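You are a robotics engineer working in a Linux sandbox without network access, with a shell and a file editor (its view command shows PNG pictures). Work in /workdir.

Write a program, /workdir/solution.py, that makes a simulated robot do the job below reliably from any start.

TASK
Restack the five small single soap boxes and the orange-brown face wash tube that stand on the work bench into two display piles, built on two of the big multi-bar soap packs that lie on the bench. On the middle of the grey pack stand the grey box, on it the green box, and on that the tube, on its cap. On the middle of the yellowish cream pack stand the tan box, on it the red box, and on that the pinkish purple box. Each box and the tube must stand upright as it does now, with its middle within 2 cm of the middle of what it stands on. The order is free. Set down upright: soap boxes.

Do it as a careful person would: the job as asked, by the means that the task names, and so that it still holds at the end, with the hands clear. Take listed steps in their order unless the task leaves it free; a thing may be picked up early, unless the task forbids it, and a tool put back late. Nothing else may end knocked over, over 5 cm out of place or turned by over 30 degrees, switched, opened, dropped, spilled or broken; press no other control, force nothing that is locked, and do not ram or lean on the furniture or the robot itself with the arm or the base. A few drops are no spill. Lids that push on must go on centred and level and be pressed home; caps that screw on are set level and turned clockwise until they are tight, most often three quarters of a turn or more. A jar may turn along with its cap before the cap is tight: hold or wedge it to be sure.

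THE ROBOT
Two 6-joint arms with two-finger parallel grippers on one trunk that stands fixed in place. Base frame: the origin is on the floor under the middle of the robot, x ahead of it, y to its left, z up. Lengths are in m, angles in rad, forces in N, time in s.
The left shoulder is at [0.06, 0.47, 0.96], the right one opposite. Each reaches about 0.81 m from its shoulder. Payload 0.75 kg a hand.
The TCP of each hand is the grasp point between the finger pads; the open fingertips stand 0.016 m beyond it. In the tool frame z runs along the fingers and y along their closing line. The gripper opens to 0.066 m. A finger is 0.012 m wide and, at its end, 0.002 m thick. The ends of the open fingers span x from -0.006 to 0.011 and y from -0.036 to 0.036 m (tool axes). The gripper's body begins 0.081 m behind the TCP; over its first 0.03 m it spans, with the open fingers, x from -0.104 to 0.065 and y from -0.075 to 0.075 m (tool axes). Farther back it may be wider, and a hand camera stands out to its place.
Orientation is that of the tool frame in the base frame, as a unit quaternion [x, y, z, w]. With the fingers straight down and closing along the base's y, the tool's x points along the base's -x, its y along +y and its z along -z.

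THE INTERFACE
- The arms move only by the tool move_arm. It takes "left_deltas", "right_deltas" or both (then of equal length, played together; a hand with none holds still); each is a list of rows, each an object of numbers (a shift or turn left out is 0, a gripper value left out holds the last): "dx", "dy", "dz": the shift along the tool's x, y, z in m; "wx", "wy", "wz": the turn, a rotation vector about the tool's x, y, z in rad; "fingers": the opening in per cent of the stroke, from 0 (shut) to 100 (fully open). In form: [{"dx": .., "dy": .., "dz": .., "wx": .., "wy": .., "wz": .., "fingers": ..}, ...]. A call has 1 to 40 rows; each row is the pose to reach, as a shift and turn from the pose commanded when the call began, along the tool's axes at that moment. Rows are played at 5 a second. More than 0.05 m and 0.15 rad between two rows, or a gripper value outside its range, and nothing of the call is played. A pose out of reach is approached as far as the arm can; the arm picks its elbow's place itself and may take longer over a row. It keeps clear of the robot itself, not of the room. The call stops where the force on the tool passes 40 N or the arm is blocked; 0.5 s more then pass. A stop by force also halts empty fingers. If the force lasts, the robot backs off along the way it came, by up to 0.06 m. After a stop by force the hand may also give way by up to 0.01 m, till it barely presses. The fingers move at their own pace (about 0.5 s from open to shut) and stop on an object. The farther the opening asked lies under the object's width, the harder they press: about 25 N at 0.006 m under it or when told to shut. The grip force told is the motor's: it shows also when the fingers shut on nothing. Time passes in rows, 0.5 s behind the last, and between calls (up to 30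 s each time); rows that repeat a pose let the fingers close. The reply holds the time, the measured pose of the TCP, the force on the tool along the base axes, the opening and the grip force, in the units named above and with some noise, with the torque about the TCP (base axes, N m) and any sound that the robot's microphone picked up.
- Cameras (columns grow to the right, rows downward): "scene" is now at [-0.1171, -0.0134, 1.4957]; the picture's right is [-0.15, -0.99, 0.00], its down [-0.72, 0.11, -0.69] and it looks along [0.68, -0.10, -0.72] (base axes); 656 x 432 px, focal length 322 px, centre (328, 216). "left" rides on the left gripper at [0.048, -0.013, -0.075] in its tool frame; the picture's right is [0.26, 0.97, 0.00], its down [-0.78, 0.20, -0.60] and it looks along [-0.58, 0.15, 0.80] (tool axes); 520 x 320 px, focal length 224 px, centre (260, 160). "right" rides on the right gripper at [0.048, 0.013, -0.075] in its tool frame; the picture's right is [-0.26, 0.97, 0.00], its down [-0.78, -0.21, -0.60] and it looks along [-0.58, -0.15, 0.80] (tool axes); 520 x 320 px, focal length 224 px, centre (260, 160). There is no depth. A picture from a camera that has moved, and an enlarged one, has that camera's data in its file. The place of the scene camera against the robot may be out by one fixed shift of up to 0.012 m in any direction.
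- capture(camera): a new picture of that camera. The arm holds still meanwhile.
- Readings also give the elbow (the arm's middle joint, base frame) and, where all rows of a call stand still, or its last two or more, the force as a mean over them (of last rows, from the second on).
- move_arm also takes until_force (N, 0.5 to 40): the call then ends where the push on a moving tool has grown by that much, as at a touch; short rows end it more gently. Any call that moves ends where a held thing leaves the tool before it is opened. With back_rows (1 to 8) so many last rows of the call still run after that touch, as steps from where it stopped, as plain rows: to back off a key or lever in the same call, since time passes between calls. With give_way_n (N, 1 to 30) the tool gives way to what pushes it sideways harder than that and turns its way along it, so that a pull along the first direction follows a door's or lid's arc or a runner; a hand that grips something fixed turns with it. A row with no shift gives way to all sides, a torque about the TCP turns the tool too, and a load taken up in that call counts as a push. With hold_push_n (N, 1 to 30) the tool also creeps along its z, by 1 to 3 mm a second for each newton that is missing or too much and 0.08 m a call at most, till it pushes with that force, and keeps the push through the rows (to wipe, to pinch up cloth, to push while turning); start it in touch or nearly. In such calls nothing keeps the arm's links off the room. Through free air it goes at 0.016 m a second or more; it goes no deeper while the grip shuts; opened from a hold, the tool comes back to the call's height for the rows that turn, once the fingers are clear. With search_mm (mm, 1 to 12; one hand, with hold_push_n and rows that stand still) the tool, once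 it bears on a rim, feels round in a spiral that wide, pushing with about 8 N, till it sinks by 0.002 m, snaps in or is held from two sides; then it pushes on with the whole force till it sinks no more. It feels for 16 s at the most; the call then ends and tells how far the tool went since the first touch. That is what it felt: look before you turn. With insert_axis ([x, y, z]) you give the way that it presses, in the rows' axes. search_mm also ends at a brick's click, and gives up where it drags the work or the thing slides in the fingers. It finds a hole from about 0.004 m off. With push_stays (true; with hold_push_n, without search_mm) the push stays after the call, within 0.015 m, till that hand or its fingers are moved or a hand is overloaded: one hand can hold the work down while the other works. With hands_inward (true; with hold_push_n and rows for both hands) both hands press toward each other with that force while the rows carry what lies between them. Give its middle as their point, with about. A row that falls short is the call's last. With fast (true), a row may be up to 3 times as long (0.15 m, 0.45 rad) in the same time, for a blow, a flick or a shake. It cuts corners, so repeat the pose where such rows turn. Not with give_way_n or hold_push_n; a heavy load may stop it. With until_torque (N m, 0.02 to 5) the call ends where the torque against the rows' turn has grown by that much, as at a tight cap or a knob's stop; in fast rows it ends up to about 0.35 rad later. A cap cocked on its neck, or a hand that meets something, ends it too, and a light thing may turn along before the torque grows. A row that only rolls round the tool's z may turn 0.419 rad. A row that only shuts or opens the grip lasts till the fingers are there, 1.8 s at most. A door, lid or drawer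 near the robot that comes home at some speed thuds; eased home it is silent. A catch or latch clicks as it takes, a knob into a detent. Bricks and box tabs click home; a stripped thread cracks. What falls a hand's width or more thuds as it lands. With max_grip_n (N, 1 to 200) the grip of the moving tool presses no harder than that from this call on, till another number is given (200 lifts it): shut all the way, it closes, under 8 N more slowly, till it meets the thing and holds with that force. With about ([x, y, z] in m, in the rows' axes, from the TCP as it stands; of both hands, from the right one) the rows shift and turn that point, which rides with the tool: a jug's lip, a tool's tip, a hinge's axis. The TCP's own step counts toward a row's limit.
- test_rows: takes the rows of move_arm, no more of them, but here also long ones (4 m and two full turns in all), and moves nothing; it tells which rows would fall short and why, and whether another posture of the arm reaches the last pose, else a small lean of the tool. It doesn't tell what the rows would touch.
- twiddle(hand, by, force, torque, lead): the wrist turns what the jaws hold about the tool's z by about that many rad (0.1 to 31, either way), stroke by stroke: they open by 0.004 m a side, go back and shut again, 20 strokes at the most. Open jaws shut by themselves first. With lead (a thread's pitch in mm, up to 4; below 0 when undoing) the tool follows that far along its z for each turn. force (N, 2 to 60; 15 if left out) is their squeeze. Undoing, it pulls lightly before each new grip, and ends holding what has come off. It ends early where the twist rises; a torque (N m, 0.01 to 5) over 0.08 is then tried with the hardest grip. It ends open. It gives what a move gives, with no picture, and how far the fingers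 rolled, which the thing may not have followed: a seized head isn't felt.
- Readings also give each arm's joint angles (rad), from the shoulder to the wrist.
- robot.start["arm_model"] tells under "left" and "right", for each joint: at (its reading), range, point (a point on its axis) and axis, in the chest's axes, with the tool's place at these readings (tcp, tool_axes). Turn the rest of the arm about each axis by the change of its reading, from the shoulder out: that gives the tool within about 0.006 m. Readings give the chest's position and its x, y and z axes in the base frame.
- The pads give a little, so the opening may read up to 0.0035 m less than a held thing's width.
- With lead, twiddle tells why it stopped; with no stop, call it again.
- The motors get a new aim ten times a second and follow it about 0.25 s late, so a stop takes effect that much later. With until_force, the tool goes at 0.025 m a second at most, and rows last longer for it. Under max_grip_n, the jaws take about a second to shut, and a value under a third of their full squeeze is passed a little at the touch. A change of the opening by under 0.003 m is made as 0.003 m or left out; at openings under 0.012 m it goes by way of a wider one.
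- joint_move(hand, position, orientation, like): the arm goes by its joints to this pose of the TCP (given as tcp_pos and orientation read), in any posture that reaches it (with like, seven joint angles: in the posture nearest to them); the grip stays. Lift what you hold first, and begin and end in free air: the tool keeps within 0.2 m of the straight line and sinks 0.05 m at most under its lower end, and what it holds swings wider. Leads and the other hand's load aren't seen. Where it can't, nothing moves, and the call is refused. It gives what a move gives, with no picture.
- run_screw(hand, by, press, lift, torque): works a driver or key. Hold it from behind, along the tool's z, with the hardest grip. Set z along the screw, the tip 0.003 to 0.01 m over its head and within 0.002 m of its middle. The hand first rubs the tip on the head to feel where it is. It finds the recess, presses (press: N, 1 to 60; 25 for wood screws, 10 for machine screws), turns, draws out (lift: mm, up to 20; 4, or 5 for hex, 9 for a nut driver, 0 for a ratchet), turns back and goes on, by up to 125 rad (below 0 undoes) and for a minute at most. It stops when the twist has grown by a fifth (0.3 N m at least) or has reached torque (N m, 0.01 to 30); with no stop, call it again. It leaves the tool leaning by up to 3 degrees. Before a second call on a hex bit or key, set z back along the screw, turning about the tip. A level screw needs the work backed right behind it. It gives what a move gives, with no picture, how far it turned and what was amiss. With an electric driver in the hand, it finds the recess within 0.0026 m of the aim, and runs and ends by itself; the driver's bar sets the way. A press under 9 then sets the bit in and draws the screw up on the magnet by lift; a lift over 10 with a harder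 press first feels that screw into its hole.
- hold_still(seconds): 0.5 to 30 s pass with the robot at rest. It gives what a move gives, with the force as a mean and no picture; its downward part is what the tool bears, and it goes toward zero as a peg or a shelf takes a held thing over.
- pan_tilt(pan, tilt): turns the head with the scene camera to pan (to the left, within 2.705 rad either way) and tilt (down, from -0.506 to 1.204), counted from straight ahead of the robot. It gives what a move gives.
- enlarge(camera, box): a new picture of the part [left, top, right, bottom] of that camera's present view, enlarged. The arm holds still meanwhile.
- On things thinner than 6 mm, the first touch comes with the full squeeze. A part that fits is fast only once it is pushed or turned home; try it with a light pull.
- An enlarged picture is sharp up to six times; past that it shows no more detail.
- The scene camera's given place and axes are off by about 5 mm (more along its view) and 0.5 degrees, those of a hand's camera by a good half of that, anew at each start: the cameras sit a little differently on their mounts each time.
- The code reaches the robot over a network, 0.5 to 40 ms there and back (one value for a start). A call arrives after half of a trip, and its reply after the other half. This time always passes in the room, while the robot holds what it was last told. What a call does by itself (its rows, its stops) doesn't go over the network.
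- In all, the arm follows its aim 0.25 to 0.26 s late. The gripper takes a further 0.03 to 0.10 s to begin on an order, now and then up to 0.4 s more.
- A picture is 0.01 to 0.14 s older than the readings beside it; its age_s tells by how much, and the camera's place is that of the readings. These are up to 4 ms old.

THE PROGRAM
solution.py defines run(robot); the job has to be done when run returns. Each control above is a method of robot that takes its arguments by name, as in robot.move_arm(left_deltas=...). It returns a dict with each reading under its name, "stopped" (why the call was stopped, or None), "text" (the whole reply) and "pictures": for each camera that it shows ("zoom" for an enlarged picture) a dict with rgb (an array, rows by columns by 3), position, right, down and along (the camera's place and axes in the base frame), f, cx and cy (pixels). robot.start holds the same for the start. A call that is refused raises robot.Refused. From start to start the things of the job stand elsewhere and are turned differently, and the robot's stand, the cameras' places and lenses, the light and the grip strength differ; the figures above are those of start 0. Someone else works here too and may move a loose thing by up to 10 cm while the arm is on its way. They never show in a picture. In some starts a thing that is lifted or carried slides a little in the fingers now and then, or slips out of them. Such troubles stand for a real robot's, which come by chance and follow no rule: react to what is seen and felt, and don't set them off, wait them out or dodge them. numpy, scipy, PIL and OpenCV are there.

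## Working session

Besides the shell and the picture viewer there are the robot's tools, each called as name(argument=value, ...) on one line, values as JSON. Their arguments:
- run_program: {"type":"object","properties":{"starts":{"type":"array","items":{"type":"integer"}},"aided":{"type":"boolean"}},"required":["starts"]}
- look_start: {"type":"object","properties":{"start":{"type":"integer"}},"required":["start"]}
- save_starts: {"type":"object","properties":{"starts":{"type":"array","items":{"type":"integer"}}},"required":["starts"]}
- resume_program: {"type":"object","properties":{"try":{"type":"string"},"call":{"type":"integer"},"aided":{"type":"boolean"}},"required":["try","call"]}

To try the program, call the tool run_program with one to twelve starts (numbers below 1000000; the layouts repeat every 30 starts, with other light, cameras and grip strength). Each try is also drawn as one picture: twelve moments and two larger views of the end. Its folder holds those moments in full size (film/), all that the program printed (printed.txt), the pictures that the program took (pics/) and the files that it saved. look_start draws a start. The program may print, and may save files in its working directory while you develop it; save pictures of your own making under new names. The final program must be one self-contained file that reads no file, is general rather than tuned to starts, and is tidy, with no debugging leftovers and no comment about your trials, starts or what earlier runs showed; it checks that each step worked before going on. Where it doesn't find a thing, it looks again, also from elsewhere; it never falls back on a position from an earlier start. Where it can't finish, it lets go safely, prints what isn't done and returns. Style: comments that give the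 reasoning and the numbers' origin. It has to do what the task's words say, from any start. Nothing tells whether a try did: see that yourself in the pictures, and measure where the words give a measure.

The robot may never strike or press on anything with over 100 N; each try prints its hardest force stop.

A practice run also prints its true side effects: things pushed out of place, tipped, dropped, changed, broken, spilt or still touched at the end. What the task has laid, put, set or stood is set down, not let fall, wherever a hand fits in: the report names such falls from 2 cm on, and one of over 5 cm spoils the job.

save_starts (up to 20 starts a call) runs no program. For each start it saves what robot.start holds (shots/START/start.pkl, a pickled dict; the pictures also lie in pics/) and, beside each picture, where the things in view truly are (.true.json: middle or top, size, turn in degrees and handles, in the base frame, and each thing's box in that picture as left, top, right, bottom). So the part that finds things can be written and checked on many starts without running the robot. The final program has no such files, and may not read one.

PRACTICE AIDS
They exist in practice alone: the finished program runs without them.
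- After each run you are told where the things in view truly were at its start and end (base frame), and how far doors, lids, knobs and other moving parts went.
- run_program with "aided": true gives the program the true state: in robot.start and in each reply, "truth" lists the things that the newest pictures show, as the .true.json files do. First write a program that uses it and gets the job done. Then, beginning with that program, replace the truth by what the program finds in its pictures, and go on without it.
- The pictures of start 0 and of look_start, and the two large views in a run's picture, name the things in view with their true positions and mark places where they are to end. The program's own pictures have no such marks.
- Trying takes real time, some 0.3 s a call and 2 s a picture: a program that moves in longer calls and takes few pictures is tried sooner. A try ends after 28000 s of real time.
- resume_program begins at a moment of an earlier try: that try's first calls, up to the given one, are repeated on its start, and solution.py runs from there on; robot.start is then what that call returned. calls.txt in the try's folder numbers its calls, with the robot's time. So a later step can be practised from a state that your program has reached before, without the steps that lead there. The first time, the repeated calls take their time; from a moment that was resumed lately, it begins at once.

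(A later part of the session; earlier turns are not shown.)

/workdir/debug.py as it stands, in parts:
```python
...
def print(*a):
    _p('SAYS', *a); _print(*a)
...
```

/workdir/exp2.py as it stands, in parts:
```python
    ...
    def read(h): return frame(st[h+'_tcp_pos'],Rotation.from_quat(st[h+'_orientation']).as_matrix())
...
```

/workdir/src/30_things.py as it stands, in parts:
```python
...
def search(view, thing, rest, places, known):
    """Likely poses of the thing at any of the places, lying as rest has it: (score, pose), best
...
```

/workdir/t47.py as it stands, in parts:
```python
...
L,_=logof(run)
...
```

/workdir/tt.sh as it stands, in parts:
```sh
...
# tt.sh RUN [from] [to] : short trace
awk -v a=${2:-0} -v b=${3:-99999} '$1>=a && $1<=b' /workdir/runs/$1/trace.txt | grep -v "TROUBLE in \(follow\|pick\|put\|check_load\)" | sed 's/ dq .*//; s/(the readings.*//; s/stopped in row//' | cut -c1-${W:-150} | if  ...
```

```bash
cd /workdir && for d in runs/034_*; do echo == $d; grep "SLIDE\|CAMS\|BUG\|stopped" $d/trace.txt | grep -v TROUBLE\\\|SAYS | cut -c1-150 | sed 's/stopped in row.*the held thing left.*/LEFT/; s/(the readings.*//' ; done; grep -v "  still\|  sight\|  load\|  watch\|TROUBLE" runs/034_start176/trace.txt | cut -c1-150 | head -40
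```

```text
== runs/034_start174
137 154.9 SLIDE 27
140 156.7     CAMS  26 b1.12 a56 e[-0. -1.  0.] b1.24 a72 e[ 0. -1. -1.] 5.0s
286 281.6 SLIDE 25
290 286.4     CAMS  27 b1.09 a18 e[ 1. -0. -0.] b1.37 a65 e[ 1. -0. -0.] 2.5s
346 340.0 SLIDE 25
349 341.8     CAMS  24 b1.10 a12 e[-1.  0.  1.] b1.30 a85 e[-0.  1.  1.] 4.0s
376 367.6 SLIDE 26
380 372.9     CAMS  22 b1.35 a14 e[-2.  1.  2.] b1.16 a65 e[-1.  1.  0.] 4.1s
430 417.8     CAMS  NONE b0.33 a5 e[2. 2. 1.] 1.5s
432 421.1     CAMS  NONE b0.48 a4 e[3. 2. 1.] 1.7s
== runs/034_start176
 77  83.6 SLIDE 28
 81  88.0     CAMS  30 b0.92 a13 e[-0.  1. -0.] b1.04 a66 e[-1.  0.  0.] 4.1s
 82  93.8 !! stopped LEFT
172 180.6 SLIDE 30
176 185.6     CAMS  32 b1.19 a36 e[1. 1. 0.] b1.39 a71 e[ 2.  0. -0.] 4.8s
229 243.3 SLIDE 27
232 245.1     CAMS  29 b0.96 a19 e[ 1. -1. -0.] b1.20 a92 e[ 1. -1. -1.] 4.5s
== runs/034_start177
 75  85.3     CAMS  9 b0.90 a42 e[ 0.  0. -0.] b1.02 a56 e[-0. -0.  1.] 3.7s
127 150.1 SLIDE 18
131 154.4     CAMS  16 b0.99 a19 e[-1.  1. -0.] b1.09 a63 e[-1. -0. -0.] 4.2s
247 280.5 SLIDE 22
249 285.3 !! stopped LEFT
341 367.2     CAMS  23 b1.15 a12 e[-1. -1.  0.] b1.22 a90 e[-1. -1. -1.] 4.5s
367 395.2 SLIDE 13
370 396.9     CAMS  13 b1.13 a15 e[-1. -0. -1.] b1.16 a85 e[-1.  0. -0.] 3.5s
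== runs/034_start178
 80  94.0 SLIDE 18
 84  99.5     CAMS  16 b0.84 a36 e[ 2.  1. -1.] b0.98 a69 e[ 3.  0. -1.] 4.4s
140 161.4 SLIDE 16
143 163.1     CAMS  16 b1.07 a15 e[-0.  2.  0.] b1.32 a58 e[-0.  0. -1.] 4.4s
296 315.1 SLIDE 32
300 325.0     CAMS  34 b1.23 a40 e[-3.  2. -1.] b1.19 a22 e[-3.  1.  3.] 3.8s
355 378.9     CAMS  12 b1.14 a16 e[-1. -0. -2.] b1.17 a63 e[-1.  0.  1.] 4.0s
410 437.6 SLIDE 23
412 439.3     CAMS  25 b1.22 a76 e[ 3. -1. -0.] 2.5s
== runs/034_start179
138 142.1 SLIDE 11
141 143.8     CAMS  12 b1.08 a43 e[-1. -1. -0.] b1.26 a58 e[-1. -0. -1.] 4.4s
263 255.6 SLIDE 16
267 263.1     CAMS  17 b1.09 a19 e[-0.  2. -0.] b1.30 a17 e[-3.  1.  3.] 2.6s
386 388.9     CAMS  NONE b1.00 a2 e[-1. -1.  1.] 0.2s
389 392.4 SLIDE 12
391 394.1     CAMS  NONE b1.03 a2 e[0. 1. 1.] 0.2s
393 401.3     CAMS  13 b0.91 a60 e[-1. -1.  1.] 1.4s
 19  10.7 survey {'red box': [0.53, -0.291], 'purple box': [0.585, -0.426], 'tan box': [0.441, 0.046], 'green box': [0.57, 0.351], 'tube': [0.562, 0.4
 58  63.2 plan grey box -> grey box 1.9 48
 62  69.0 PICK left grey box lean 45 head -90 [0. 0. 0.] 0.066
 77  83.6 SLIDE 28
 78  85.3   (check skipped)
 81  88.0     CAMS  30 b0.92 a13 e[-0.  1. -0.] b1.04 a66 e[-1.  0.  0.] 4.1s
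 82  93.8 !! stopped stopped in row 5 (left hand): the held thing left the tool; the commanded pose is now the measured one
 83  94.5 SAYS Trouble: the left arm fell short (stopped in row 5 (left hand): the held thing left the tool; the commanded pose is now the measured on
 98 100.0   find grey box 1.65 known err [ 0.2  0.3 -0.3] tilt 0/0.0 [0.544, 0.202, 0.882] 0
 98 100.0 plan grey box -> grey box inf 48
 98 100.0 plan tan box -> tan box 3.8 48
101 113.3 PICK right tan box lean 30 head 90 [0. 0. 0.] 0.066
121 131.5 PUT [ 513.9 -126.4  937.5]
139 146.3   letgo [1.1 1.2 0.5|0.5 -0.1 -0.6]
154 155.2 plan grey box -> grey box inf 48
154 155.2 plan red box -> red box 2.3 48
158 166.5 PICK right red box lean 23 head 90 [0. 0. 0.] 0.066
172 180.6 SLIDE 30
173 182.3   (check skipped)
176 185.6     CAMS  32 b1.19 a36 e[1. 1. 0.] b1.39 a71 e[ 2.  0. -0.] 4.8s
181 194.7 PUT [ 515.8 -125.3 1001.5]
198 208.2   letgo [1.6 1.7 0.1|0.5 -0.8 -0.1]
213 216.8 plan grey box -> grey box inf 48
213 216.8 plan purple box -> purple box 3.8 48
216 228.6 PICK right purple box lean 45 head 90 [0. 0. 0.] 0.066
229 243.3 SLIDE 27
232 245.1     CAMS  29 b0.96 a19 e[ 1. -1. -0.] b1.20 a92 e[ 1. -1. -1.] 4.5s
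232 245.1 PUT [ 585.2 -426.   881.7]
245 266.7   letgo [1.2 1.8 -1.6|0.5 -0.4 -0.0]
259 280.1 !! truth: purple box moved [0.579, -0.426, 0.882] -> [0.579, -0.425, 0.915] yaw 90.0->90.0 tilt 0
262 285.8 !! truth: purple box moved [0.579, -0.425, 0.915] -> [0.519, -0.224, 1.119] yaw 90.0->59.0 tilt 3
265 289.2 !! truth: purple box moved [0.519, -0.224, 1.119] -> [0.508, -0.125, 1.114] yaw 59.0->48.0 tilt 1
269 289.2 PUT [ 517.1 -124.2 1065.5]
272 292.0 !! truth: purple box moved [0.508, -0.125, 1.114] -> [0.511, -0.127, 1.086] yaw 48.0->48.0 tilt 0
276 293.9 !! truth: purple box moved [0.511, -0.127, 1.086] -> [0.512, -0.128, 1.072] yaw 48.0->47.0 tilt 0
284 298.3   letgo [-0.0 1.6 0.8|0.9 -0.6 -0.1]
289 307.1 !! truth: purple box moved [0.512, -0.128, 1.072] -> [0.511, -0.125, 1.066] yaw 47.0->48.0 tilt 0
299 307.1 plan grey box -> grey box inf 48
299 307.1 SAYS Trouble: nothing that is left can be found and reached.
310 307.1 plan grey box -> grey box inf 48
```

View /workdir/runs/034_start176/film.png

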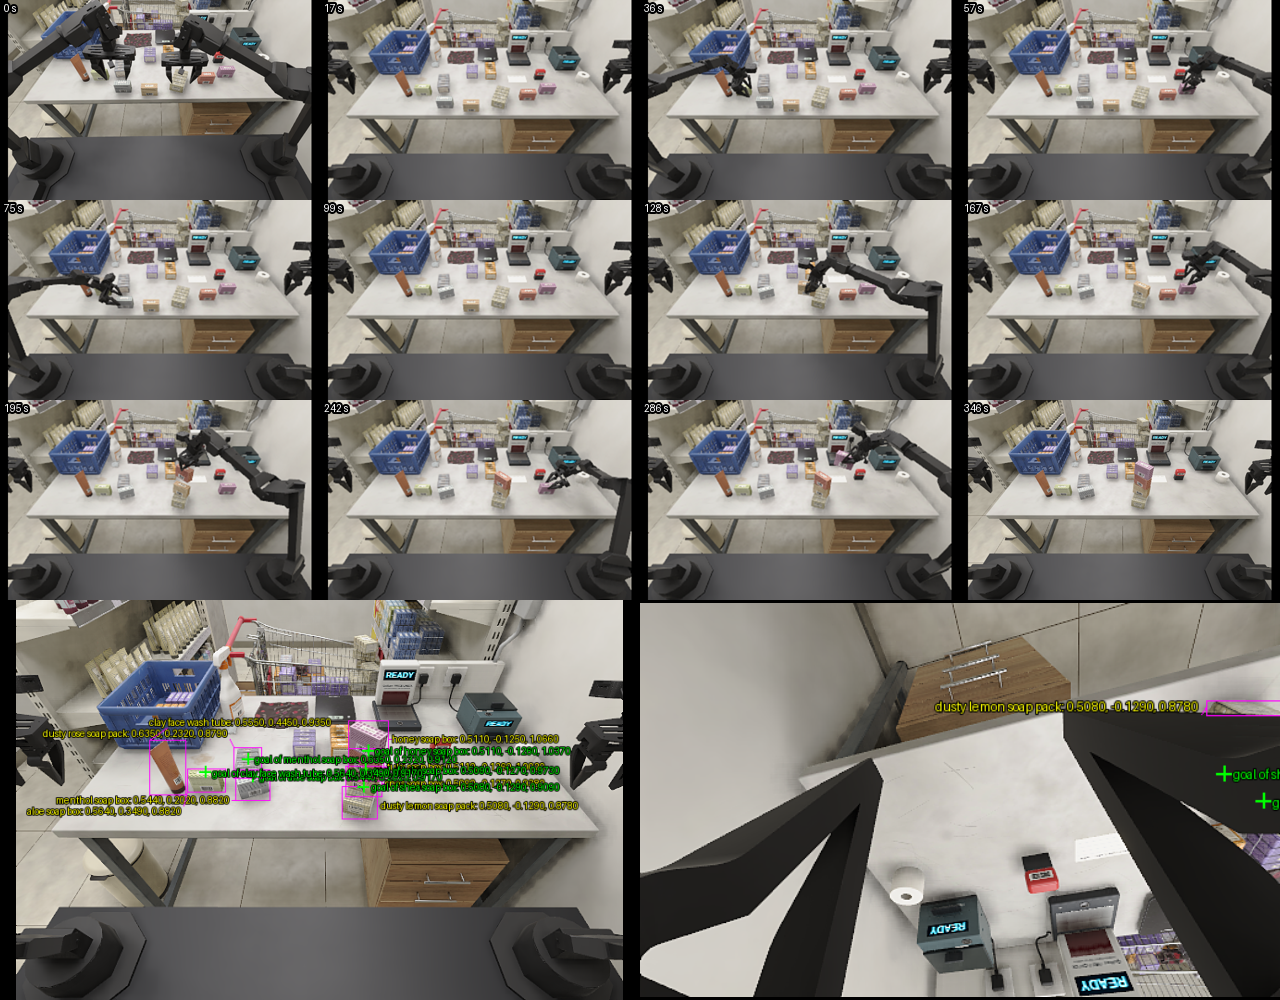

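```bash
cd /workdir && cp -r src src_034 && python - <<'P'
import glob,re,numpy as np
n=0
for f in sorted(glob.glob('runs/0[0-3]*/trace.txt')):
    run=f.split('/')[1]; L=open(f).read().splitlines(); n+=1
    sv=[l for l in L if ' survey ' in l]
    for i,l in enumerate(L):
        if '!! stopped' in l and 'left the tool' in l:
            j=max(k for k in range(i) if ' PICK ' in L[k]); name=re.search(r'PICK \w+ (.*) lean',L[j]).group(1)
            loads=sum('  load' in x or 'skipped' in x for x in L[j:i]); sl=any('SLIDE' in x for x in L[j:i])
            fd=[x for x in L[i:] if 'find '+name in x][:1]
            m=re.search(r"'%s': (\[.*?\])"%name,sv[0]) if sv else None
            print(run,name,'checks',loads,'emul'*sl,re.search(r'row \d+',l).group(0),m and m.group(1),fd[0].split('tilt')[-1] if fd else '-')
print(n)
P
ls t5*.py t4*.py | tr '\n' ' '; head -30 t47.py
```

```text
011_start14 grey box checks 2  row 6 [0.402, 0.182]  0/0.0
012_start2 tan box checks 2  row 10 [0.361, -0.174]  0/0.0
015_start36 grey box checks 2  row 7 [0.354, 0.165]  0/0.0 [0.474, 0.393, 0.882] 0
016_start36 red box checks 2  row 5 [0.376, -0.328]  0/0.0 [0.364, -0.34, 0.882] 0
021_start94 red box checks 2  row 10 [0.44, -0.284]  0/0.0 [0.438, -0.35, 0.882] 0
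022_start97 tube checks 1  row 6 [0.471, 0.357]  95/93.7 [0.496, 0.303, 0.866] 95
023_start101 tube checks 1  row 6 [0.542, 0.274]  95/96.0 [0.446, 0.408, 0.866] 95
023_start101 tube checks 1  row 6 [0.542, 0.274]  95/96.1 [0.442, 0.411, 0.866] 95
027_start142 purple box checks 1  row 6 [0.465, -0.224]  0/0.0 [0.457, -0.231, 0.882] 0
033_start171 grey box checks 2 emul row 8 [0.388, 0.206]  0/0.0 [0.415, 0.192, 0.882] 0
033_start171 tan box checks 1 emul row 6 [0.407, -0.051]  0/0.0 [0.462, -0.491, 0.882] 0
033_start175 grey box checks 2  row 7 [0.366, 0.254]  0/0.0 [0.398, 0.278, 0.882] 0
034_start176 grey box checks 3 emul row 5 [0.466, 0.198]  0/0.0 [0.544, 0.202, 0.882] 0
034_start177 green box checks 2 emul row 10 [0.474, 0.244]  0/0.0 [0.502, 0.184, 0.882] 0
101
t4.py t40.py t41.py t42.py t43.py t44.py t45.py t46.py t47.py t48.py t49.py t5.py t50.py t51.py t52.py t53.py t54.py t55.py from lib import *
run='020_start84'
L,_=logof(run)
C=pickle.load(open(f'/workdir/runs/{run}/cases.pkl','rb'))
for c in C:
    if c[5]=='grey box': print(c[0],c[1],(c[7]>0).mean().round(2))
g=[c for c in C if c[5]=='grey box'][-1]
TH=job_things(); th=TH['grey box']; th.print=g[6].astype(np.float32); th.sharpness=g[7].astype(float)
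# the green box's track at 186 holds the other things' poses and the head's correction
c=[c for c in C if c[1]==186][0]
oth={n:w for x in c[8] if isinstance(x,list) for n,w in x}
p=L[185][2]['pictures']['zoom']; corr=c[2]@np.linalg.inv(View(p).pose)
green=shifted(c[8][0],-0.013*UP)
print(oth['grey box'])
def V(n):
    p=L[n-1][2]['pictures']['zoom']; v=View(p,corr,c[3]); v.rgb=p['rgb']; v.mask_robot(np.ones(v.size[::-1],np.uint8)*0+ (np.arange(v.size[1])[:,None]<200).astype(np.uint8)); return v
ims=[]
for n in (152,164,181,191):
    v=V(n); others=[(TH[k],w) for k,w in oth.items() if k!='grey box']+[(TH['green box'],green)]*(n==191)
    P=oth['grey box']; Q=settle_on_level(v,th,P,others)
    print(n,np.round(evidence(v,th,P,others),4),np.round(evidence(v,th,Q,others),4),np.round(difference(P,Q)*1e3,1))
    if n==152: learn_print(v,th,Q,others)
    ims.append(show(v,th,Q,others))
mont(ims,'pics/a.png',2,1)
```

```bash
cd /workdir && ls && wc -l src/*.py && cat build.sh && cat ed.py
```

```text
a.txt
b.txt
build.sh
cam.pkl
cam2.pkl
collect1.py
debug.py
ed.py
exp2.py
exp3.py
faces0.pkl
faces1.pkl
final_028.py
kin.py
lib.py
m.png
mm.py
mont.py
mv.py
odd.sh
pics
replay.py
replay2.py
res0.pkl
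res1.pkl
rs.py
runs
shots
solution.py
src
src_012
src_014
src_016
src_019
src_021
src_027
src_034
start0
t1.py
t10.py
t11.py
t11b.py
t12.py
t13.py
t14.py
t15.py
t16.py
t17.py
t18.py
t19.py
t2.py
t20.py
t21.py
t22.py
t23.py
t24.py
t25.py
t26.py
t27.py
t28.py
t29.py
t3.py
t30.py
t30b.py
t31.py
t32.py
t33.py
t34.py
t35.py
t36.py
t37.py
t38.py
t39.py
t4.py
t40.py
t41.py
t42.py
t43.py
t44.py
t45.py
t46.py
t47.py
t48.py
t49.py
t5.py
t50.py
t51.py
t52.py
t53.py
t54.py
t55.py
t6.py
t7.py
t8.py
t9.py
tr.py
tt.sh
tubes.pkl
unused.py
vis0.py
   179 src/10_geometry.py
   119 src/20_pictures.py
   498 src/30_things.py
   258 src/35_scene.py
    48 src/40_arm.py
   195 src/42_motion.py
   189 src/50_planning.py
   280 src/60_handling.py
   272 src/70_job.py
  2038 total
#!/bin/bash
# build.sh final | build.sh FLAGS
cd /workdir
python - "$1" <<'P'
import sys,glob
parts=[open(f).read().strip('\n') for f in sorted(glob.glob('src/[0-9]*.py'))]
s='\n\n\n'.join(parts)+'\n'
if sys.argv[1]!='final': s+=open('debug.py').read()+'_FLAGS = %r\n'%sys.argv[1]
compile(s,'solution.py','exec');open('solution.py','w').write(s);print(len(s.splitlines()),'lines')
P
def sub(p,a,b):
    p='/workdir/'+p
    s=open(p).read(); assert s.count(a)==1,(p,a,s.count(a)); open(p,'w').write(s.replace(a,b))
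def cut(p,a,b,new):
    p='/workdir/'+p
    s=open(p).read(); i=s.index(a); j=s.index(b,i) if b else len(s); open(p,'w').write(s[:i]+new+s[j:])
```

```bash
cd /workdir && cat src/30_things.py
```

```text
# ---------------------------------------------------------------- things, and how they are seen

PRINT_SCALES = (0.002, 0.0009)          # the patterns repeat every 10 mm, letters are 1 mm strokes
SKIN_STEP = 0.0016                      # the print is kept at points this far apart
UNSEEN = 0.25                           # a hidden edge scores as much as a line drawn at random
REFUTED, CONFIRMED, CERTAIN = 0.3, 0.47, 0.75    # degrees of evidence


class Thing:
    """One of the job's things: its form, its colours, where it is and the print seen on it."""

    def __init__(self, name, size, shape, *colours):
        self.name, self.size, self.shape, self.colours = name, np.array(size), shape, np.array(colours)
        self.is_box, self.is_pack, self.is_tube = (name.endswith(kind) for kind in ("box", "pack", "tube"))
        # Its axes as it stands upright, and in the ways it may be laid: a box on either end or
        # flat, the tube on either side, where it slopes 5 degrees onto its crimp.
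        quarters = [(0, 1, 0), (1, 0, 0)] * self.is_box + [(1.06, 0, 0)] * self.is_tube
        self.rests = [[np.eye(3)]] + [list(turn(np.outer([1, -1], axis) * np.pi / 2)) for axis in quarters]
        # How it may be found. The tube rolls onto a corner of its crimp, or has one end on something.
        self.lies = [rests[0] for rests in self.rests]
        if self.is_tube:
            self.lies[1:] = [turn([slope, 0, 0]) @ turn(roll * UP)
                             for slope, roll in ((1.66, 0.23), (1.66, -0.23), (1.38, 0), (1.15, 0), (1.9, 0))]
        self.pose = self.last = None
        self.alarms = 0         # how often it seemed gone, and was not
        self.way_up_known = True
        self.spots, self.spot_normals = shape.surface(0.011)
        self.skin, self.skin_normals = shape.surface(SKIN_STEP)
        self.print = np.zeros((len(self.skin), len(PRINT_SCALES)), np.float32)
        self.sharpness = np.zeros(len(self.skin))       # 0 where the print is not yet known

    @property
    def position(self):
        return self.pose[:3, 3]

    def lose(self):
        """It is no longer known where it is, only where it was last."""
        if self.pose is not None:
            self.pose, self.last, self.alarms = None, self.pose, 0

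    def turn_over(self):
        """Its top is what was taken for its bottom."""
        self.pose = self.pose @ frame((0, 0, 0), turn([0, np.pi, 0]))
        self.sharpness[:] = 0


def job_things():
    """Sizes in m. Colours (lightness, redness, yellowness against the bench top) are the
    medians of a face that looks up, of one that looks sideways and of the tube's cap. The drawn
    outlines are a little smaller than the things: boxes have eased edges, packs lie in clear film."""
    box = (0.09, 0.037, 0.064), cuboid(0.0895, 0.0364, 0.0634)
    things = [
        Thing("red box", *box, (-0.26, 0.29, 0.25), (-0.79, 0.37, 0.29)),
        Thing("purple box", *box, (-0.16, 0.17, -0.04), (-0.65, 0.23, -0.02)),
        Thing("tan box", *box, (-0.17, 0.12, 0.23), (-0.59, 0.10, 0.25)),
        Thing("green box", *box, (-0.06, -0.03, 0.17), (-0.51, -0.01, 0.19)),
        Thing("tube", (0.064, 0.044, 0.17), tube_shape(),
              (-0.45, 0.36, 0.42), (-0.82, 0.39, 0.45), (-1.3, 0.18, 0.17)),
        Thing("cream pack", (0.081, 0.138, 0.056), cuboid(0.078, 0.134, 0.055),
              (-0.19, 0.02, 0.10), (-0.48, 0.04, 0.17)),
        Thing("grey pack", (0.072, 0.132, 0.059), cuboid(0.069, 0.128, 0.058),
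              (-0.20, 0.0, -0.02), (-0.50, 0.0, 0.0)),
        Thing("grey box", *box, (-0.03, -0.03, -0.02), (-0.68, -0.01, -0.01)),
    ]
    return {thing.name: thing for thing in things}


def distances(view, others):
    """A picture of how far off the nearest of the others is; 9 m where there is none."""
    image = np.full(view.size[::-1], 9, np.float32)
    for other, where in sorted(others, key=lambda pair: -norm(pair[1][:3, 3] - view.eye)):
        if ((apply(where, other.shape.corners) - view.eye) @ view.pose[:3, 2]).min() > 0.01:
            cv2.fillConvexPoly(image, silhouette(view, other, where), norm(where[:3, 3] - view.eye))
    return image


def unhidden(view, pose, others):
    """A picture that is 1 where neither the robot nor a nearer thing is in the way."""
    return view.clear * (distances(view, others) > norm(pose[:3, 3] - view.eye) - 1e-5)


def distance_to(thing, pose, points):
    """Signed distance from the points to the thing; the tube counts as a stack of rounded slabs."""
    local = (points - pose[:3, 3]) @ pose[:3, :3]
    half, rounding = thing.size / 2, np.zeros(1)
    if thing.is_tube:
        a, b = (np.interp(local[..., 2] + half[2], TUBE_SECTIONS[:, 0], TUBE_SECTIONS[:, k]) for k in (1, 2))
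        half, rounding = np.stack([a - b, 0 * b, b * 0 + half[2] - b], -1), b
    beyond = np.abs(local) - half
    return norm(np.maximum(beyond, 0)) + np.minimum(beyond.max(-1), 0) - rounding


def silhouette(view, thing, pose):
    return view.hull(apply(pose, thing.shape.corners))


def facing(view, pose, points, normals):
    """Cosine between the faces' normals and the way to the camera."""
    return (unit(view.eye - apply(pose, points)) * (normals @ np.swapaxes(pose[..., :3, :3], -1, -2))).sum(-1)


def likeness(features, colour):
    """0 to 1: how well features agree with a colour. The bare bench is as pale as
    some of the things, but those are printed all over."""
    vivid = np.hypot(*colour[1:])
    off = ((features[..., 0] - colour[0]) / 0.25) ** 2
    # Light thrown back by the bench washes vivid colours out more or less, but leaves their hue.
    along, tolerance = unit(colour[1:]), 0.028 + 0.17 * vivid
    change = features[..., 1:3] - colour[1:]
    off += (change @ along / (tolerance + 0.25 * vivid ** 2)) ** 2
    off += (change @ [along[1], -along[0]] / tolerance) ** 2
    return np.exp(-off / 2) * np.clip((features[..., 3] - 0.015) / 0.025 + (vivid > 0.3), 0, 1)


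def likeness_maps(view, thing, scale):
    """Pictures of the likeness to each of the thing's colours, and last to any of them."""
    if thing.name not in view.cache:
        maps = [likeness(view.features(scale), colour) for colour in thing.colours]
        maps = np.dstack(maps + [np.max(maps, axis=0)]).astype(np.float32)
        view.cache[thing.name] = np.where(view.clear[..., None] > 0, maps, np.float32(0.3))
    return view.cache[thing.name]


def colour_score(view, thing, poses, scale, depth):
    """For each pose, the share of the thing's faces that shows its colours. depth is the picture
    of the other things' distances: their colours are no sign of a thing behind them."""
    maps, scores = likeness_maps(view, thing, scale), []
    for some in np.array_split(poses, len(poses) // 500 + 1):
        pixels = view.project(apply(some, thing.spots))
        weight = np.maximum(facing(view, some, thing.spots, thing.spot_normals), 0)
        sideways = some[:, 2, :3] @ thing.spot_normals.T < 0.7
        colour = np.where(thing.is_tube & (thing.spots[:, 2] < CAP - thing.size[2] / 2), 2, sideways)
        value = np.take_along_axis(sample(maps, pixels), colour[..., None], -1)[..., 0]
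        seen = view.holds(pixels) & (sample(depth, pixels) > norm(some[:, None, :3, 3] - view.eye))
        scores.append((np.where(seen, value, 0.2) * weight).sum(1) / weight.sum(1))
    return np.concatenate(scores)


def edge_points(view, thing, pose, step):
    """Points on the thing's seen edges, their pixels, the ways along and (outward) across
    the edges in the picture, and which of them are outline."""
    points, ways, outline = thing.shape.edges(pose, view.eye, step)
    pixels = view.project(apply(pose, points))
    along = unit(view.project(apply(pose, points + 1e-4 * ways)) - pixels)
    across = along[:, ::-1] * [1, -1]
    across *= np.where(((pixels - pixels.mean(0)) * across).sum(1, keepdims=True) < 0, -1, 1)
    return points, pixels, along, across, outline


def outline_score(view, thing, pose, poses, width, scale, free=None):
    """For each of the poses near pose: how much of its edges the picture shows within width,
    and how much more of the thing's colours lie just inside its outline than outside."""
    points, _, along, across, outline = edge_points(view, thing, pose, 0.005)
    near = view.scale(pose[:3, 3])
    reach = max(width * near, 0.8)
    image = view.blurred(0.6 * reach)
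    pixels = view.project(apply(poses, points))
    # A true edge keeps its sign over some millimetres; the print's little steps do not.
    step = contrast(sum(sample(image, pixels + k * near * along + reach * across)
                        - sample(image, pixels + k * near * along - reach * across)
                        for k in (-0.003, 0, 0.003)) / 3)
    seen = view.holds(pixels) * sample(view.clear if free is None else free, pixels)
    edges = (seen * step / (step + 0.2) + (1 - seen) * UNSEEN).mean(-1)
    alike = likeness_maps(view, thing, scale)[..., -1].copy()
    rim, out = pixels[:, outline], near * across[outline]
    drop = seen[:, outline] * (sample(alike, rim - 0.005 * out) - sample(alike, rim + 0.008 * out))
    return edges + 0.5 * drop.mean(-1)


def known_print(view, thing, pose, stride=1):
    """Indices of the learnt skin points that face the camera."""
    known = np.flatnonzero(thing.sharpness > 0)[::stride]
    return known[facing(view, pose, thing.skin[known], thing.skin_normals[known]) > 0.25]


def print_score(view, thing, pose, poses, level, free=None):
    """For each of the poses near pose, the correlation of the learnt print with the
    picture and the area of print (m^2) that it rests on."""
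    known = known_print(view, thing, pose, 3)
    image = view.detail(PRINT_SCALES[level] * view.scale(pose[:3, 3]))
    pixels = view.project(apply(poses, thing.skin[known]))
    seen = view.holds(pixels) * sample(view.clear if free is None else free, pixels)
    value, learnt = sample(image, pixels), thing.print[known, level]
    power = np.sqrt((seen * value ** 2).sum(-1) * (seen * learnt ** 2).sum(-1))
    # The 5 keeps a few points from agreeing by chance.
    return (seen * value * learnt).sum(-1) / (power + 5), seen.sum(-1) * 3 * SKIN_STEP ** 2


def trust(area):
    """0 to 1: the weight of so much print. A box's end, 24 cm^2, earns 0.7."""
    return area / (area + 1e-3)


def learn_print(view, thing, pose, others):
    """Keep the print of those parts of the thing that this view shows best so far."""
    pixels = view.project(apply(pose, thing.skin))
    scale = view.scale(pose[:3, 3])
    free = cv2.erode(unhidden(view, pose, others), square(2 * int(0.002 * scale) + 1))
    cosine = facing(view, pose, thing.skin, thing.skin_normals)
    sharpness = cosine * scale * ((cosine > 0.25) & view.holds(pixels) & (sample(free, pixels) > 0.99))
    better = sharpness > 1.6 * thing.sharpness      # learning it anew each time would let it drift
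    if better.any():
        for level, size in enumerate(PRINT_SCALES):
            thing.print[better, level] = sample(view.detail(size * scale), pixels[better])
        thing.sharpness[better] = sharpness[better]


def misfit(view, thing, pose, others, reach):
    """A function that tells how badly a pose within reach of this one explains the picture:
    the gaps from the thing's edges to the picture's, and the differences of the print."""
    scale, free = view.scale(pose[:3, 3]), unhidden(view, pose, others)
    points, pixels, along, across, _ = edge_points(view, thing, pose, 0.003)
    seen = view.holds(pixels) & (sample(free, pixels) > 0.99)
    points, pixels, along, across = points[seen], pixels[seen], along[seen], across[seen]
    radius = max(2, int(round(reach * scale)))
    offsets = np.arange(-radius - 2, radius + 3)
    lines = pixels[:, None] + offsets[:, None] * across[:, None]
    profile = np.mean([sample(view.blurred(0.7), lines + k * scale * along[:, None])
                       for k in span(0.0012, 0.0006)], axis=0)
    strength, offsets = contrast(profile[:, 2:] - profile[:, :-2]), offsets[1:-1]
    best = (strength * np.exp(-0.5 * (offsets / radius) ** 2))[:, 1:-1].argmax(1) + 1
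    before, peak, after = (strength[np.arange(len(best)), best + k] for k in (-1, 0, 1))
    fraction = np.clip(0.5 * (before - after) / np.minimum(before - 2 * peak + after, -1e-6), -1, 1)
    found = pixels + (offsets[best] + fraction)[:, None] * across
    weight = peak / (peak + 0.1) / (0.4 + 0.3 * radius)

    level = 0 if reach > 0.002 else 1
    known = known_print(view, thing, pose, 2)
    pixels = view.project(apply(pose, thing.skin[known]))
    known = known[view.holds(pixels) & (sample(free, pixels) > 0.99)]
    image = view.detail(PRINT_SCALES[level] * scale) if len(known) else view.clear
    skin, learnt = thing.skin[known], thing.print[known, level]

    def residuals(trial):
        gaps = ((view.project(apply(trial, points)) - found) * across).sum(1) * weight
        prints = smooth_sample(image, view.project(apply(trial, skin))) - learnt
        return np.r_[0.5 * gaps / np.sqrt(1 + np.abs(gaps)), 0.3 * prints]   # far gaps count little
    return residuals


def smooth_sample(image, pixels):
    """As sample, but free of its 1/32 pixel steps, so that it can be differentiated."""
    return map_coordinates(image, pixels[:, ::-1].T, order=1, mode="nearest")


def fit(sights, poses_of, spread, start=None, reaches=(0.003, 0.0015, 0.001)):
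    """The parameters that best explain the sights, a list of (view, thing, others).
    poses_of gives a pose for each sight; spread is how far from zero a parameter may be expected."""
    values = np.zeros(len(spread)) if start is None else start
    for reach in reaches:
        terms = [misfit(view, thing, pose, others, reach)
                 for (view, thing, others), pose in zip(sights, poses_of(values))]

        def residuals(change):
            trial = values + change
            misfits = [term(pose) for term, pose in zip(terms, poses_of(trial))]
            return np.concatenate(misfits + [trial / spread])

        values = values + least_squares(residuals, 0 * spread, x_scale=spread, max_nfev=8, ftol=1e-3).x
    return values


def doubt(shift, angle):
    """The spread of a step that may be off by so much along and about each axis."""
    return np.r_[[shift] * 3, [angle] * 3]


def peaks(scores, places, count, apart):
    """Indices of the best scores whose places lie apart from each other."""
    chosen, scores = [], scores.astype(float)
    while len(chosen) < count and np.isfinite(scores.max()):
        chosen.append(scores.argmax())
        scores[norm(places - places[chosen[-1]]) < apart] = -np.inf
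    return chosen


def slide(values):
    """The step of a thing that moves by x, y and yaw on a level face."""
    values = np.asarray(values, float)
    return np.concatenate([values[..., :2], np.zeros(values.shape[:-1] + (3,)), values[..., 2:]], -1)


def rest_height(thing, axes):
    """How far the thing's middle is over its lowest point."""
    return -(thing.shape.corners @ axes[2]).min()


def on_bench(thing):
    return thing.position[2] - rest_height(thing, thing.pose[:3, :3]) < BENCH_Z + 0.012


def home_in(view, thing, pose, known, scale, stages):
    """Shift and turn the pose on its level face to the best score for outline and colours, and
    return both. Each stage gives the reach and step of the shifts, then those of the turns."""
    free, depth = unhidden(view, pose, known), distances(view, known)
    for shift, step, yaw, yaw_step in stages:
        trials = []
        for turned in nudge(pose, slide(grid([0], [0], span(yaw, yaw_step)))):
            near = nudge(turned, slide(grid(span(shift, step), span(shift, step), [0])))
            scores = outline_score(view, thing, turned, near, 0.0006 * (1 + 1000 * step), scale, free)
            trials.append((scores.max(), near[scores.argmax()]))
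        scores, best = map(np.array, zip(*trials))
        scores = scores + 0.5 * colour_score(view, thing, best, scale, depth)
        pose = best[scores.argmax()]
    return scores.max(), pose


def search(view, thing, rest, places, known):
    """Likely poses of the thing at any of the places, lying as rest has it: (score, pose), best
    first. known are the other things with their poses: it cannot be where they are."""
    places = places + rest_height(thing, rest) * UP
    for other, where in known:
        places = places[distance_to(other, where, places) > 0.012]
    if not len(places):
        return []
    scale, depth, pixels = view.scale(places.mean(0)), distances(view, known), view.project(places)
    alike = likeness_maps(view, thing, scale)[..., -1]
    alike = np.where(sample(depth, pixels) > norm(places - view.eye),
                     *(sample(blur(image, 0.012 * scale), pixels) for image in (alike, alike * (depth > 8))))
    places = places[alike >= max(np.sort(alike)[-2000:][0], 0.4 * alike.max())]
    poses = nudge(frame((0, 0, 0), rest), np.c_[np.repeat(places, 12, 0), np.zeros((12 * len(places), 2)),
                                                np.tile(np.arange(12) * np.pi / 6, len(places))])
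    two_ended = thing.is_tube and rest[2, 2] < 0.9      # else half a turn leaves its outline the same
    if not two_ended:
        poses = poses.reshape(-1, 12, 4, 4)[:, :6].reshape(-1, 4, 4)
    stages = [(0.02, 0.004, np.pi if two_ended else np.pi / 2, np.pi / 18),
              (0.006, 0.002, 0.2, 0.05), (0.002, 0.001, 0.04, 0.02)]
    results = [home_in(view, thing, poses[index], known, scale, stages)
               for index in peaks(colour_score(view, thing, poses, scale, depth), poses[:, :3, 3], 5, 0.04)]
    return sorted(results, key=lambda result: -result[0])


def evidence(view, thing, pose, others):
    """How well the picture bears the pose out, and how much of the thing (m^2) it shows.
    A true pose gives the print a correlation of 0.5 to 0.9, a false one under 0.3; a crisp
    outline adds to that. The tube is mostly plain, so there the outline has the first word."""
    free, scale = unhidden(view, pose, others), view.scale(pose[:3, 3])
    pixels = edge_points(view, thing, pose, 0.005)[1]
    share = (view.holds(pixels) * sample(free, pixels)).mean()
    outline = outline_score(view, thing, pose, pose[None], 0.001, scale, free)[0]
    outline = (outline - UNSEEN * (1 - share)) / max(share, 0.3)
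    (match,), (area,) = print_score(view, thing, pose, pose[None], 1, free)
    if thing.is_tube:
        return outline + 0.6 * (match - 0.55) * trust(area), share ** 3 * thing.size[0] * thing.size[2]
    return match + max(0.0, outline - 0.55), area


def track(view, thing, guess, reach, others, spread, about=None):
    """The thing's pose, sought up to reach to either side of the guess as the camera sees it.
    spread is the doubt in the guess (shifts, and turns about that point), for what the
    picture leaves open."""
    about = guess[:3, 3] if about is None else about
    distance = norm(guess[:3, 3] - view.eye)
    ray = (guess[:3, 3] - view.eye) / distance
    side = unit(np.cross(ray, view.pose[:3, 1]))
    swings = np.array([side, np.cross(ray, side)]) / distance
    scale, free = view.scale(guess[:3, 3]), unhidden(view, guess, others)

    def around(pose, shift, step, width, level=0):
        turns = grid(span(shift, step), span(shift, step)) @ swings
        poses = nudge(pose, np.c_[0 * turns, turns], view.eye)
        match, area = print_score(view, thing, pose, poses, level, free)
        return poses, outline_score(view, thing, pose, poses, width, scale, free) + match * trust(area)

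    poses, scores = around(guess, reach, 0.0025, 0.003)
    scores += 0.5 * colour_score(view, thing, poses, scale, distances(view, others))
    scores -= 0.1 * ((poses[:, :3, 3] - guess[:3, 3]) ** 2).sum(1) / reach ** 2
    depths = [0] if distance > 0.5 or reach < 0.01 else span(0.012, 0.012)   # from afar depth hardly shows
    found = []
    for index in peaks(scores, poses[:, :3, 3], 3, 0.008):
        trials = []
        for depth, roll in grid(depths, span(0.06, 0.06)):
            near, values = around(nudge(poses[index], np.r_[depth * ray, roll * ray]), 0.003, 0.0015, 0.002)
            trials.append((values.max(), near[values.argmax()]))
        start = difference(guess, max(trials, key=lambda trial: trial[0])[1], about)
        step = fit([(view, thing, others)], lambda step: [nudge(guess, step, about)], spread, start)
        pose = nudge(guess, step, about)
        found.append((around(pose, 0, 1, 0.001, 1)[1][0], pose))
        belief, area = evidence(view, thing, pose, others)
        if belief > CERTAIN and area > 2e-3:
            break
    return max(found, key=lambda result: result[0])[1]


def settle_on_level(view, thing, pose, others):
    """The pose refined by shifts and turns on the level face that the thing is on.
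    A tube that lies there may also slope and roll."""
    loose = 0.1 if thing.is_tube and tilt(pose) > 0.5 else 1e-4

    def poses_of(step):
        moved = nudge(pose, slide(step[:3])) @ frame((0, 0, 0), turn([step[3], 0, step[4]]))
        rise = rest_height(thing, moved[:3, :3]) - rest_height(thing, pose[:3, :3])
        return [shifted(moved, rise * UP)]

    return poses_of(fit([(view, thing, others)], poses_of, np.array([0.01, 0.01, 0.1, loose, loose])))[0]


def verify(view, thing, others):
    """The evidence that the thing is where it was, the area shown and its exact pose."""
    def judged(pose):
        return (*evidence(view, thing, pose, others), pose)

    # With its top hidden, the fit may slide onto the edge of what hides it.
    belief, area, pose = max(judged(thing.pose), judged(settle_on_level(view, thing, thing.pose, others)),
                             key=lambda result: result[0])
    # Print that is off by a whole period (10 mm on a box, a 27 mm bar in a pack) still gives
    # up to 0.8. It is found out by a place nearby that does better.
    if REFUTED < belief < 0.85 and area > 1.5e-3:
        stages = [(0.032, 0.004, 0.3, 0.1), (0.004, 0.002, 0.08, 0.04)]
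        rival = home_in(view, thing, pose, others, view.scale(thing.position), stages)[1]
        rival_belief, rival_area, _ = judged(settle_on_level(view, thing, rival, others))
        if rival_belief > max(belief + 0.1, CONFIRMED) and rival_area > 1.5e-3:
            belief = 0.0
    return belief, area, pose


def way_up(view, box, others):
    """Above 0 if the box's z points to its top, below 0 if to its bottom, 0 if that can't be
    seen. Top and bottom look alike, but each large face has a white label or bar code that
    covers the band 15 mm below its middle, and not the band 15 mm above."""
    side = unit(view.eye - box.position) @ box.pose[:3, 1]
    band = grid(span(0.019, 0.0005), [np.sign(side) * box.shape.half[1]], 0.0154 + span(0.0012, 0.0006))
    pixels = view.project(apply(box.pose, np.array([band * [1, 1, -1], band])))
    seen = view.holds(pixels) * sample(unhidden(view, box.pose, others), pixels)
    if abs(side) < 0.2 or seen.mean() < 0.9:
        return 0.0
    light, red, yellow = np.moveaxis(sample(view.blurred(0.0004 * view.scale(box.position)), pixels), -1, 0)
    white = light - 2 * np.hypot(red, yellow)
    below, above = np.percentile(white, 90, axis=1) + 0.5 * white.mean(1)   # the bars darken the mean
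    return below - above


def recognise(view, thing, pose, others):
    """The score and the exact pose of a thing that a wider picture suggests at pose. Its outline
    fits several ways round; the print that fits best adds to the score, while faces that were
    never seen count neither for nor against."""
    scale, free = view.scale(pose[:3, 3]), unhidden(view, pose, others)
    pose = home_in(view, thing, pose, others, scale, [(0.008, 0.002, 0.12, 0.04)])[1]
    halves = [(0, 0, 0), (0, 0, np.pi)] + [(np.pi, 0, 0), (0, np.pi, 0)] * thing.is_box
    results = []
    for half in halves if thing.sharpness.any() else halves[:1]:
        way = settle_on_level(view, thing, pose @ frame((0, 0, 0), turn(half)), others)
        (match,), (area,) = print_score(view, thing, way, way[None], 1, free)
        score = home_in(view, thing, way, others, scale, [(0, 0.0007, 0, 1)])[0]
        results.append((score + (match - 0.3) * trust(area / 3), way))
    return max(results, key=lambda result: result[0])


def track_in_hand(looks, thing, hand, held):
    """Find a thing that was at held in the hand, and may have slid and turned since. Each of the
    looks is a view and what else stands in it; each gets the evidence, the area shown and a pose."""
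    # The pads centre the thing and square it up, except that the tube may spin on its narrow sides.
    axis = np.abs(held[1, :3]).argmax()
    spin = 0.5 * (thing.is_tube and axis == 0)
    square_up = np.cross(held[:3, axis], [0, np.sign(held[1, axis]), 0]) * (spin == 0)
    before = hand @ nudge(held, np.r_[0, -held[1, 3], 0, square_up])

    def spun(pose, angle):
        return pose @ frame((0, 0, 0), turn(angle * UP))

    def scan(view, others, pose, shifts, swings, spins, width):
        scale, free = view.scale(hand[:3, 3]), unhidden(view, pose, others)
        poses, scores = [], []
        for swing, angle in grid(swings, spins):
            turned = nudge(spun(pose, angle), np.r_[0, 0, 0, swing * hand[:3, 1]], hand[:3, 3])
            poses.append(nudge(turned, np.c_[shifts, 0 * shifts]))
            scores.append(outline_score(view, thing, turned, poses[-1], width, scale, free)
                          + print_score(view, thing, turned, poses[-1], 0, free)[0])
        poses = np.concatenate(poses)
        return poses[peaks(np.concatenate(scores), poses[:, :3, 3], 3, 0.008)]

    def refine(view, others, pose):
        sway = 0.003 if norm(view.eye - hand[:3, 3]) < 0.2 else 0.0002     # from afar, the pads know better
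        shifts = grid(span(0.004, 0.002), span(sway, 0.0015), span(0.004, 0.002)) @ hand[:3, :3].T
        pose = scan(view, others, pose, shifts, span(0.05, 0.025), span(spin, 0.125), 0.0015)[0]
        local = np.linalg.inv(hand) @ pose

        def poses_of(step):
            return [hand @ spun(nudge(local, step[:6]), step[6])]

        pose, = poses_of(fit([(view, thing, others)], poses_of,
                             np.array([0.003, sway, 0.003, 0.003, 0.05, 0.003, 0.001 + spin / 5])))
        return (*evidence(view, thing, pose, others), pose)

    def support(results):
        return sum(max(belief - REFUTED, 0) * trust(3 * area) for belief, area, _ in results)

    found = [[refine(*look, before) for look in looks]]
    if any(belief < (CERTAIN if thing.is_tube else 1.0) and area > 5e-4 for belief, area, _ in found[0]) or support(found[0]) < 0.2:
        # It slides downward, at most until it leaves the fingertips, or up where it is set on something.
        aside = unit(np.cross(hand[:3, 1], UP))
        down = np.cross(hand[:3, 1], aside)
        shifts = grid(span(0.015, 0.0025), np.arange(-0.02, 0.056, 0.0025)) @ [aside, down]
        for look in looks:
            for pose in scan(*look, before, shifts, span(0.7, 0.07), span(0.7 * spin, 0.35), 0.0025):
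                found.append([refine(*look, pose) for look in looks])
    track_in_hand.found = found
    return max(found, key=support)
```

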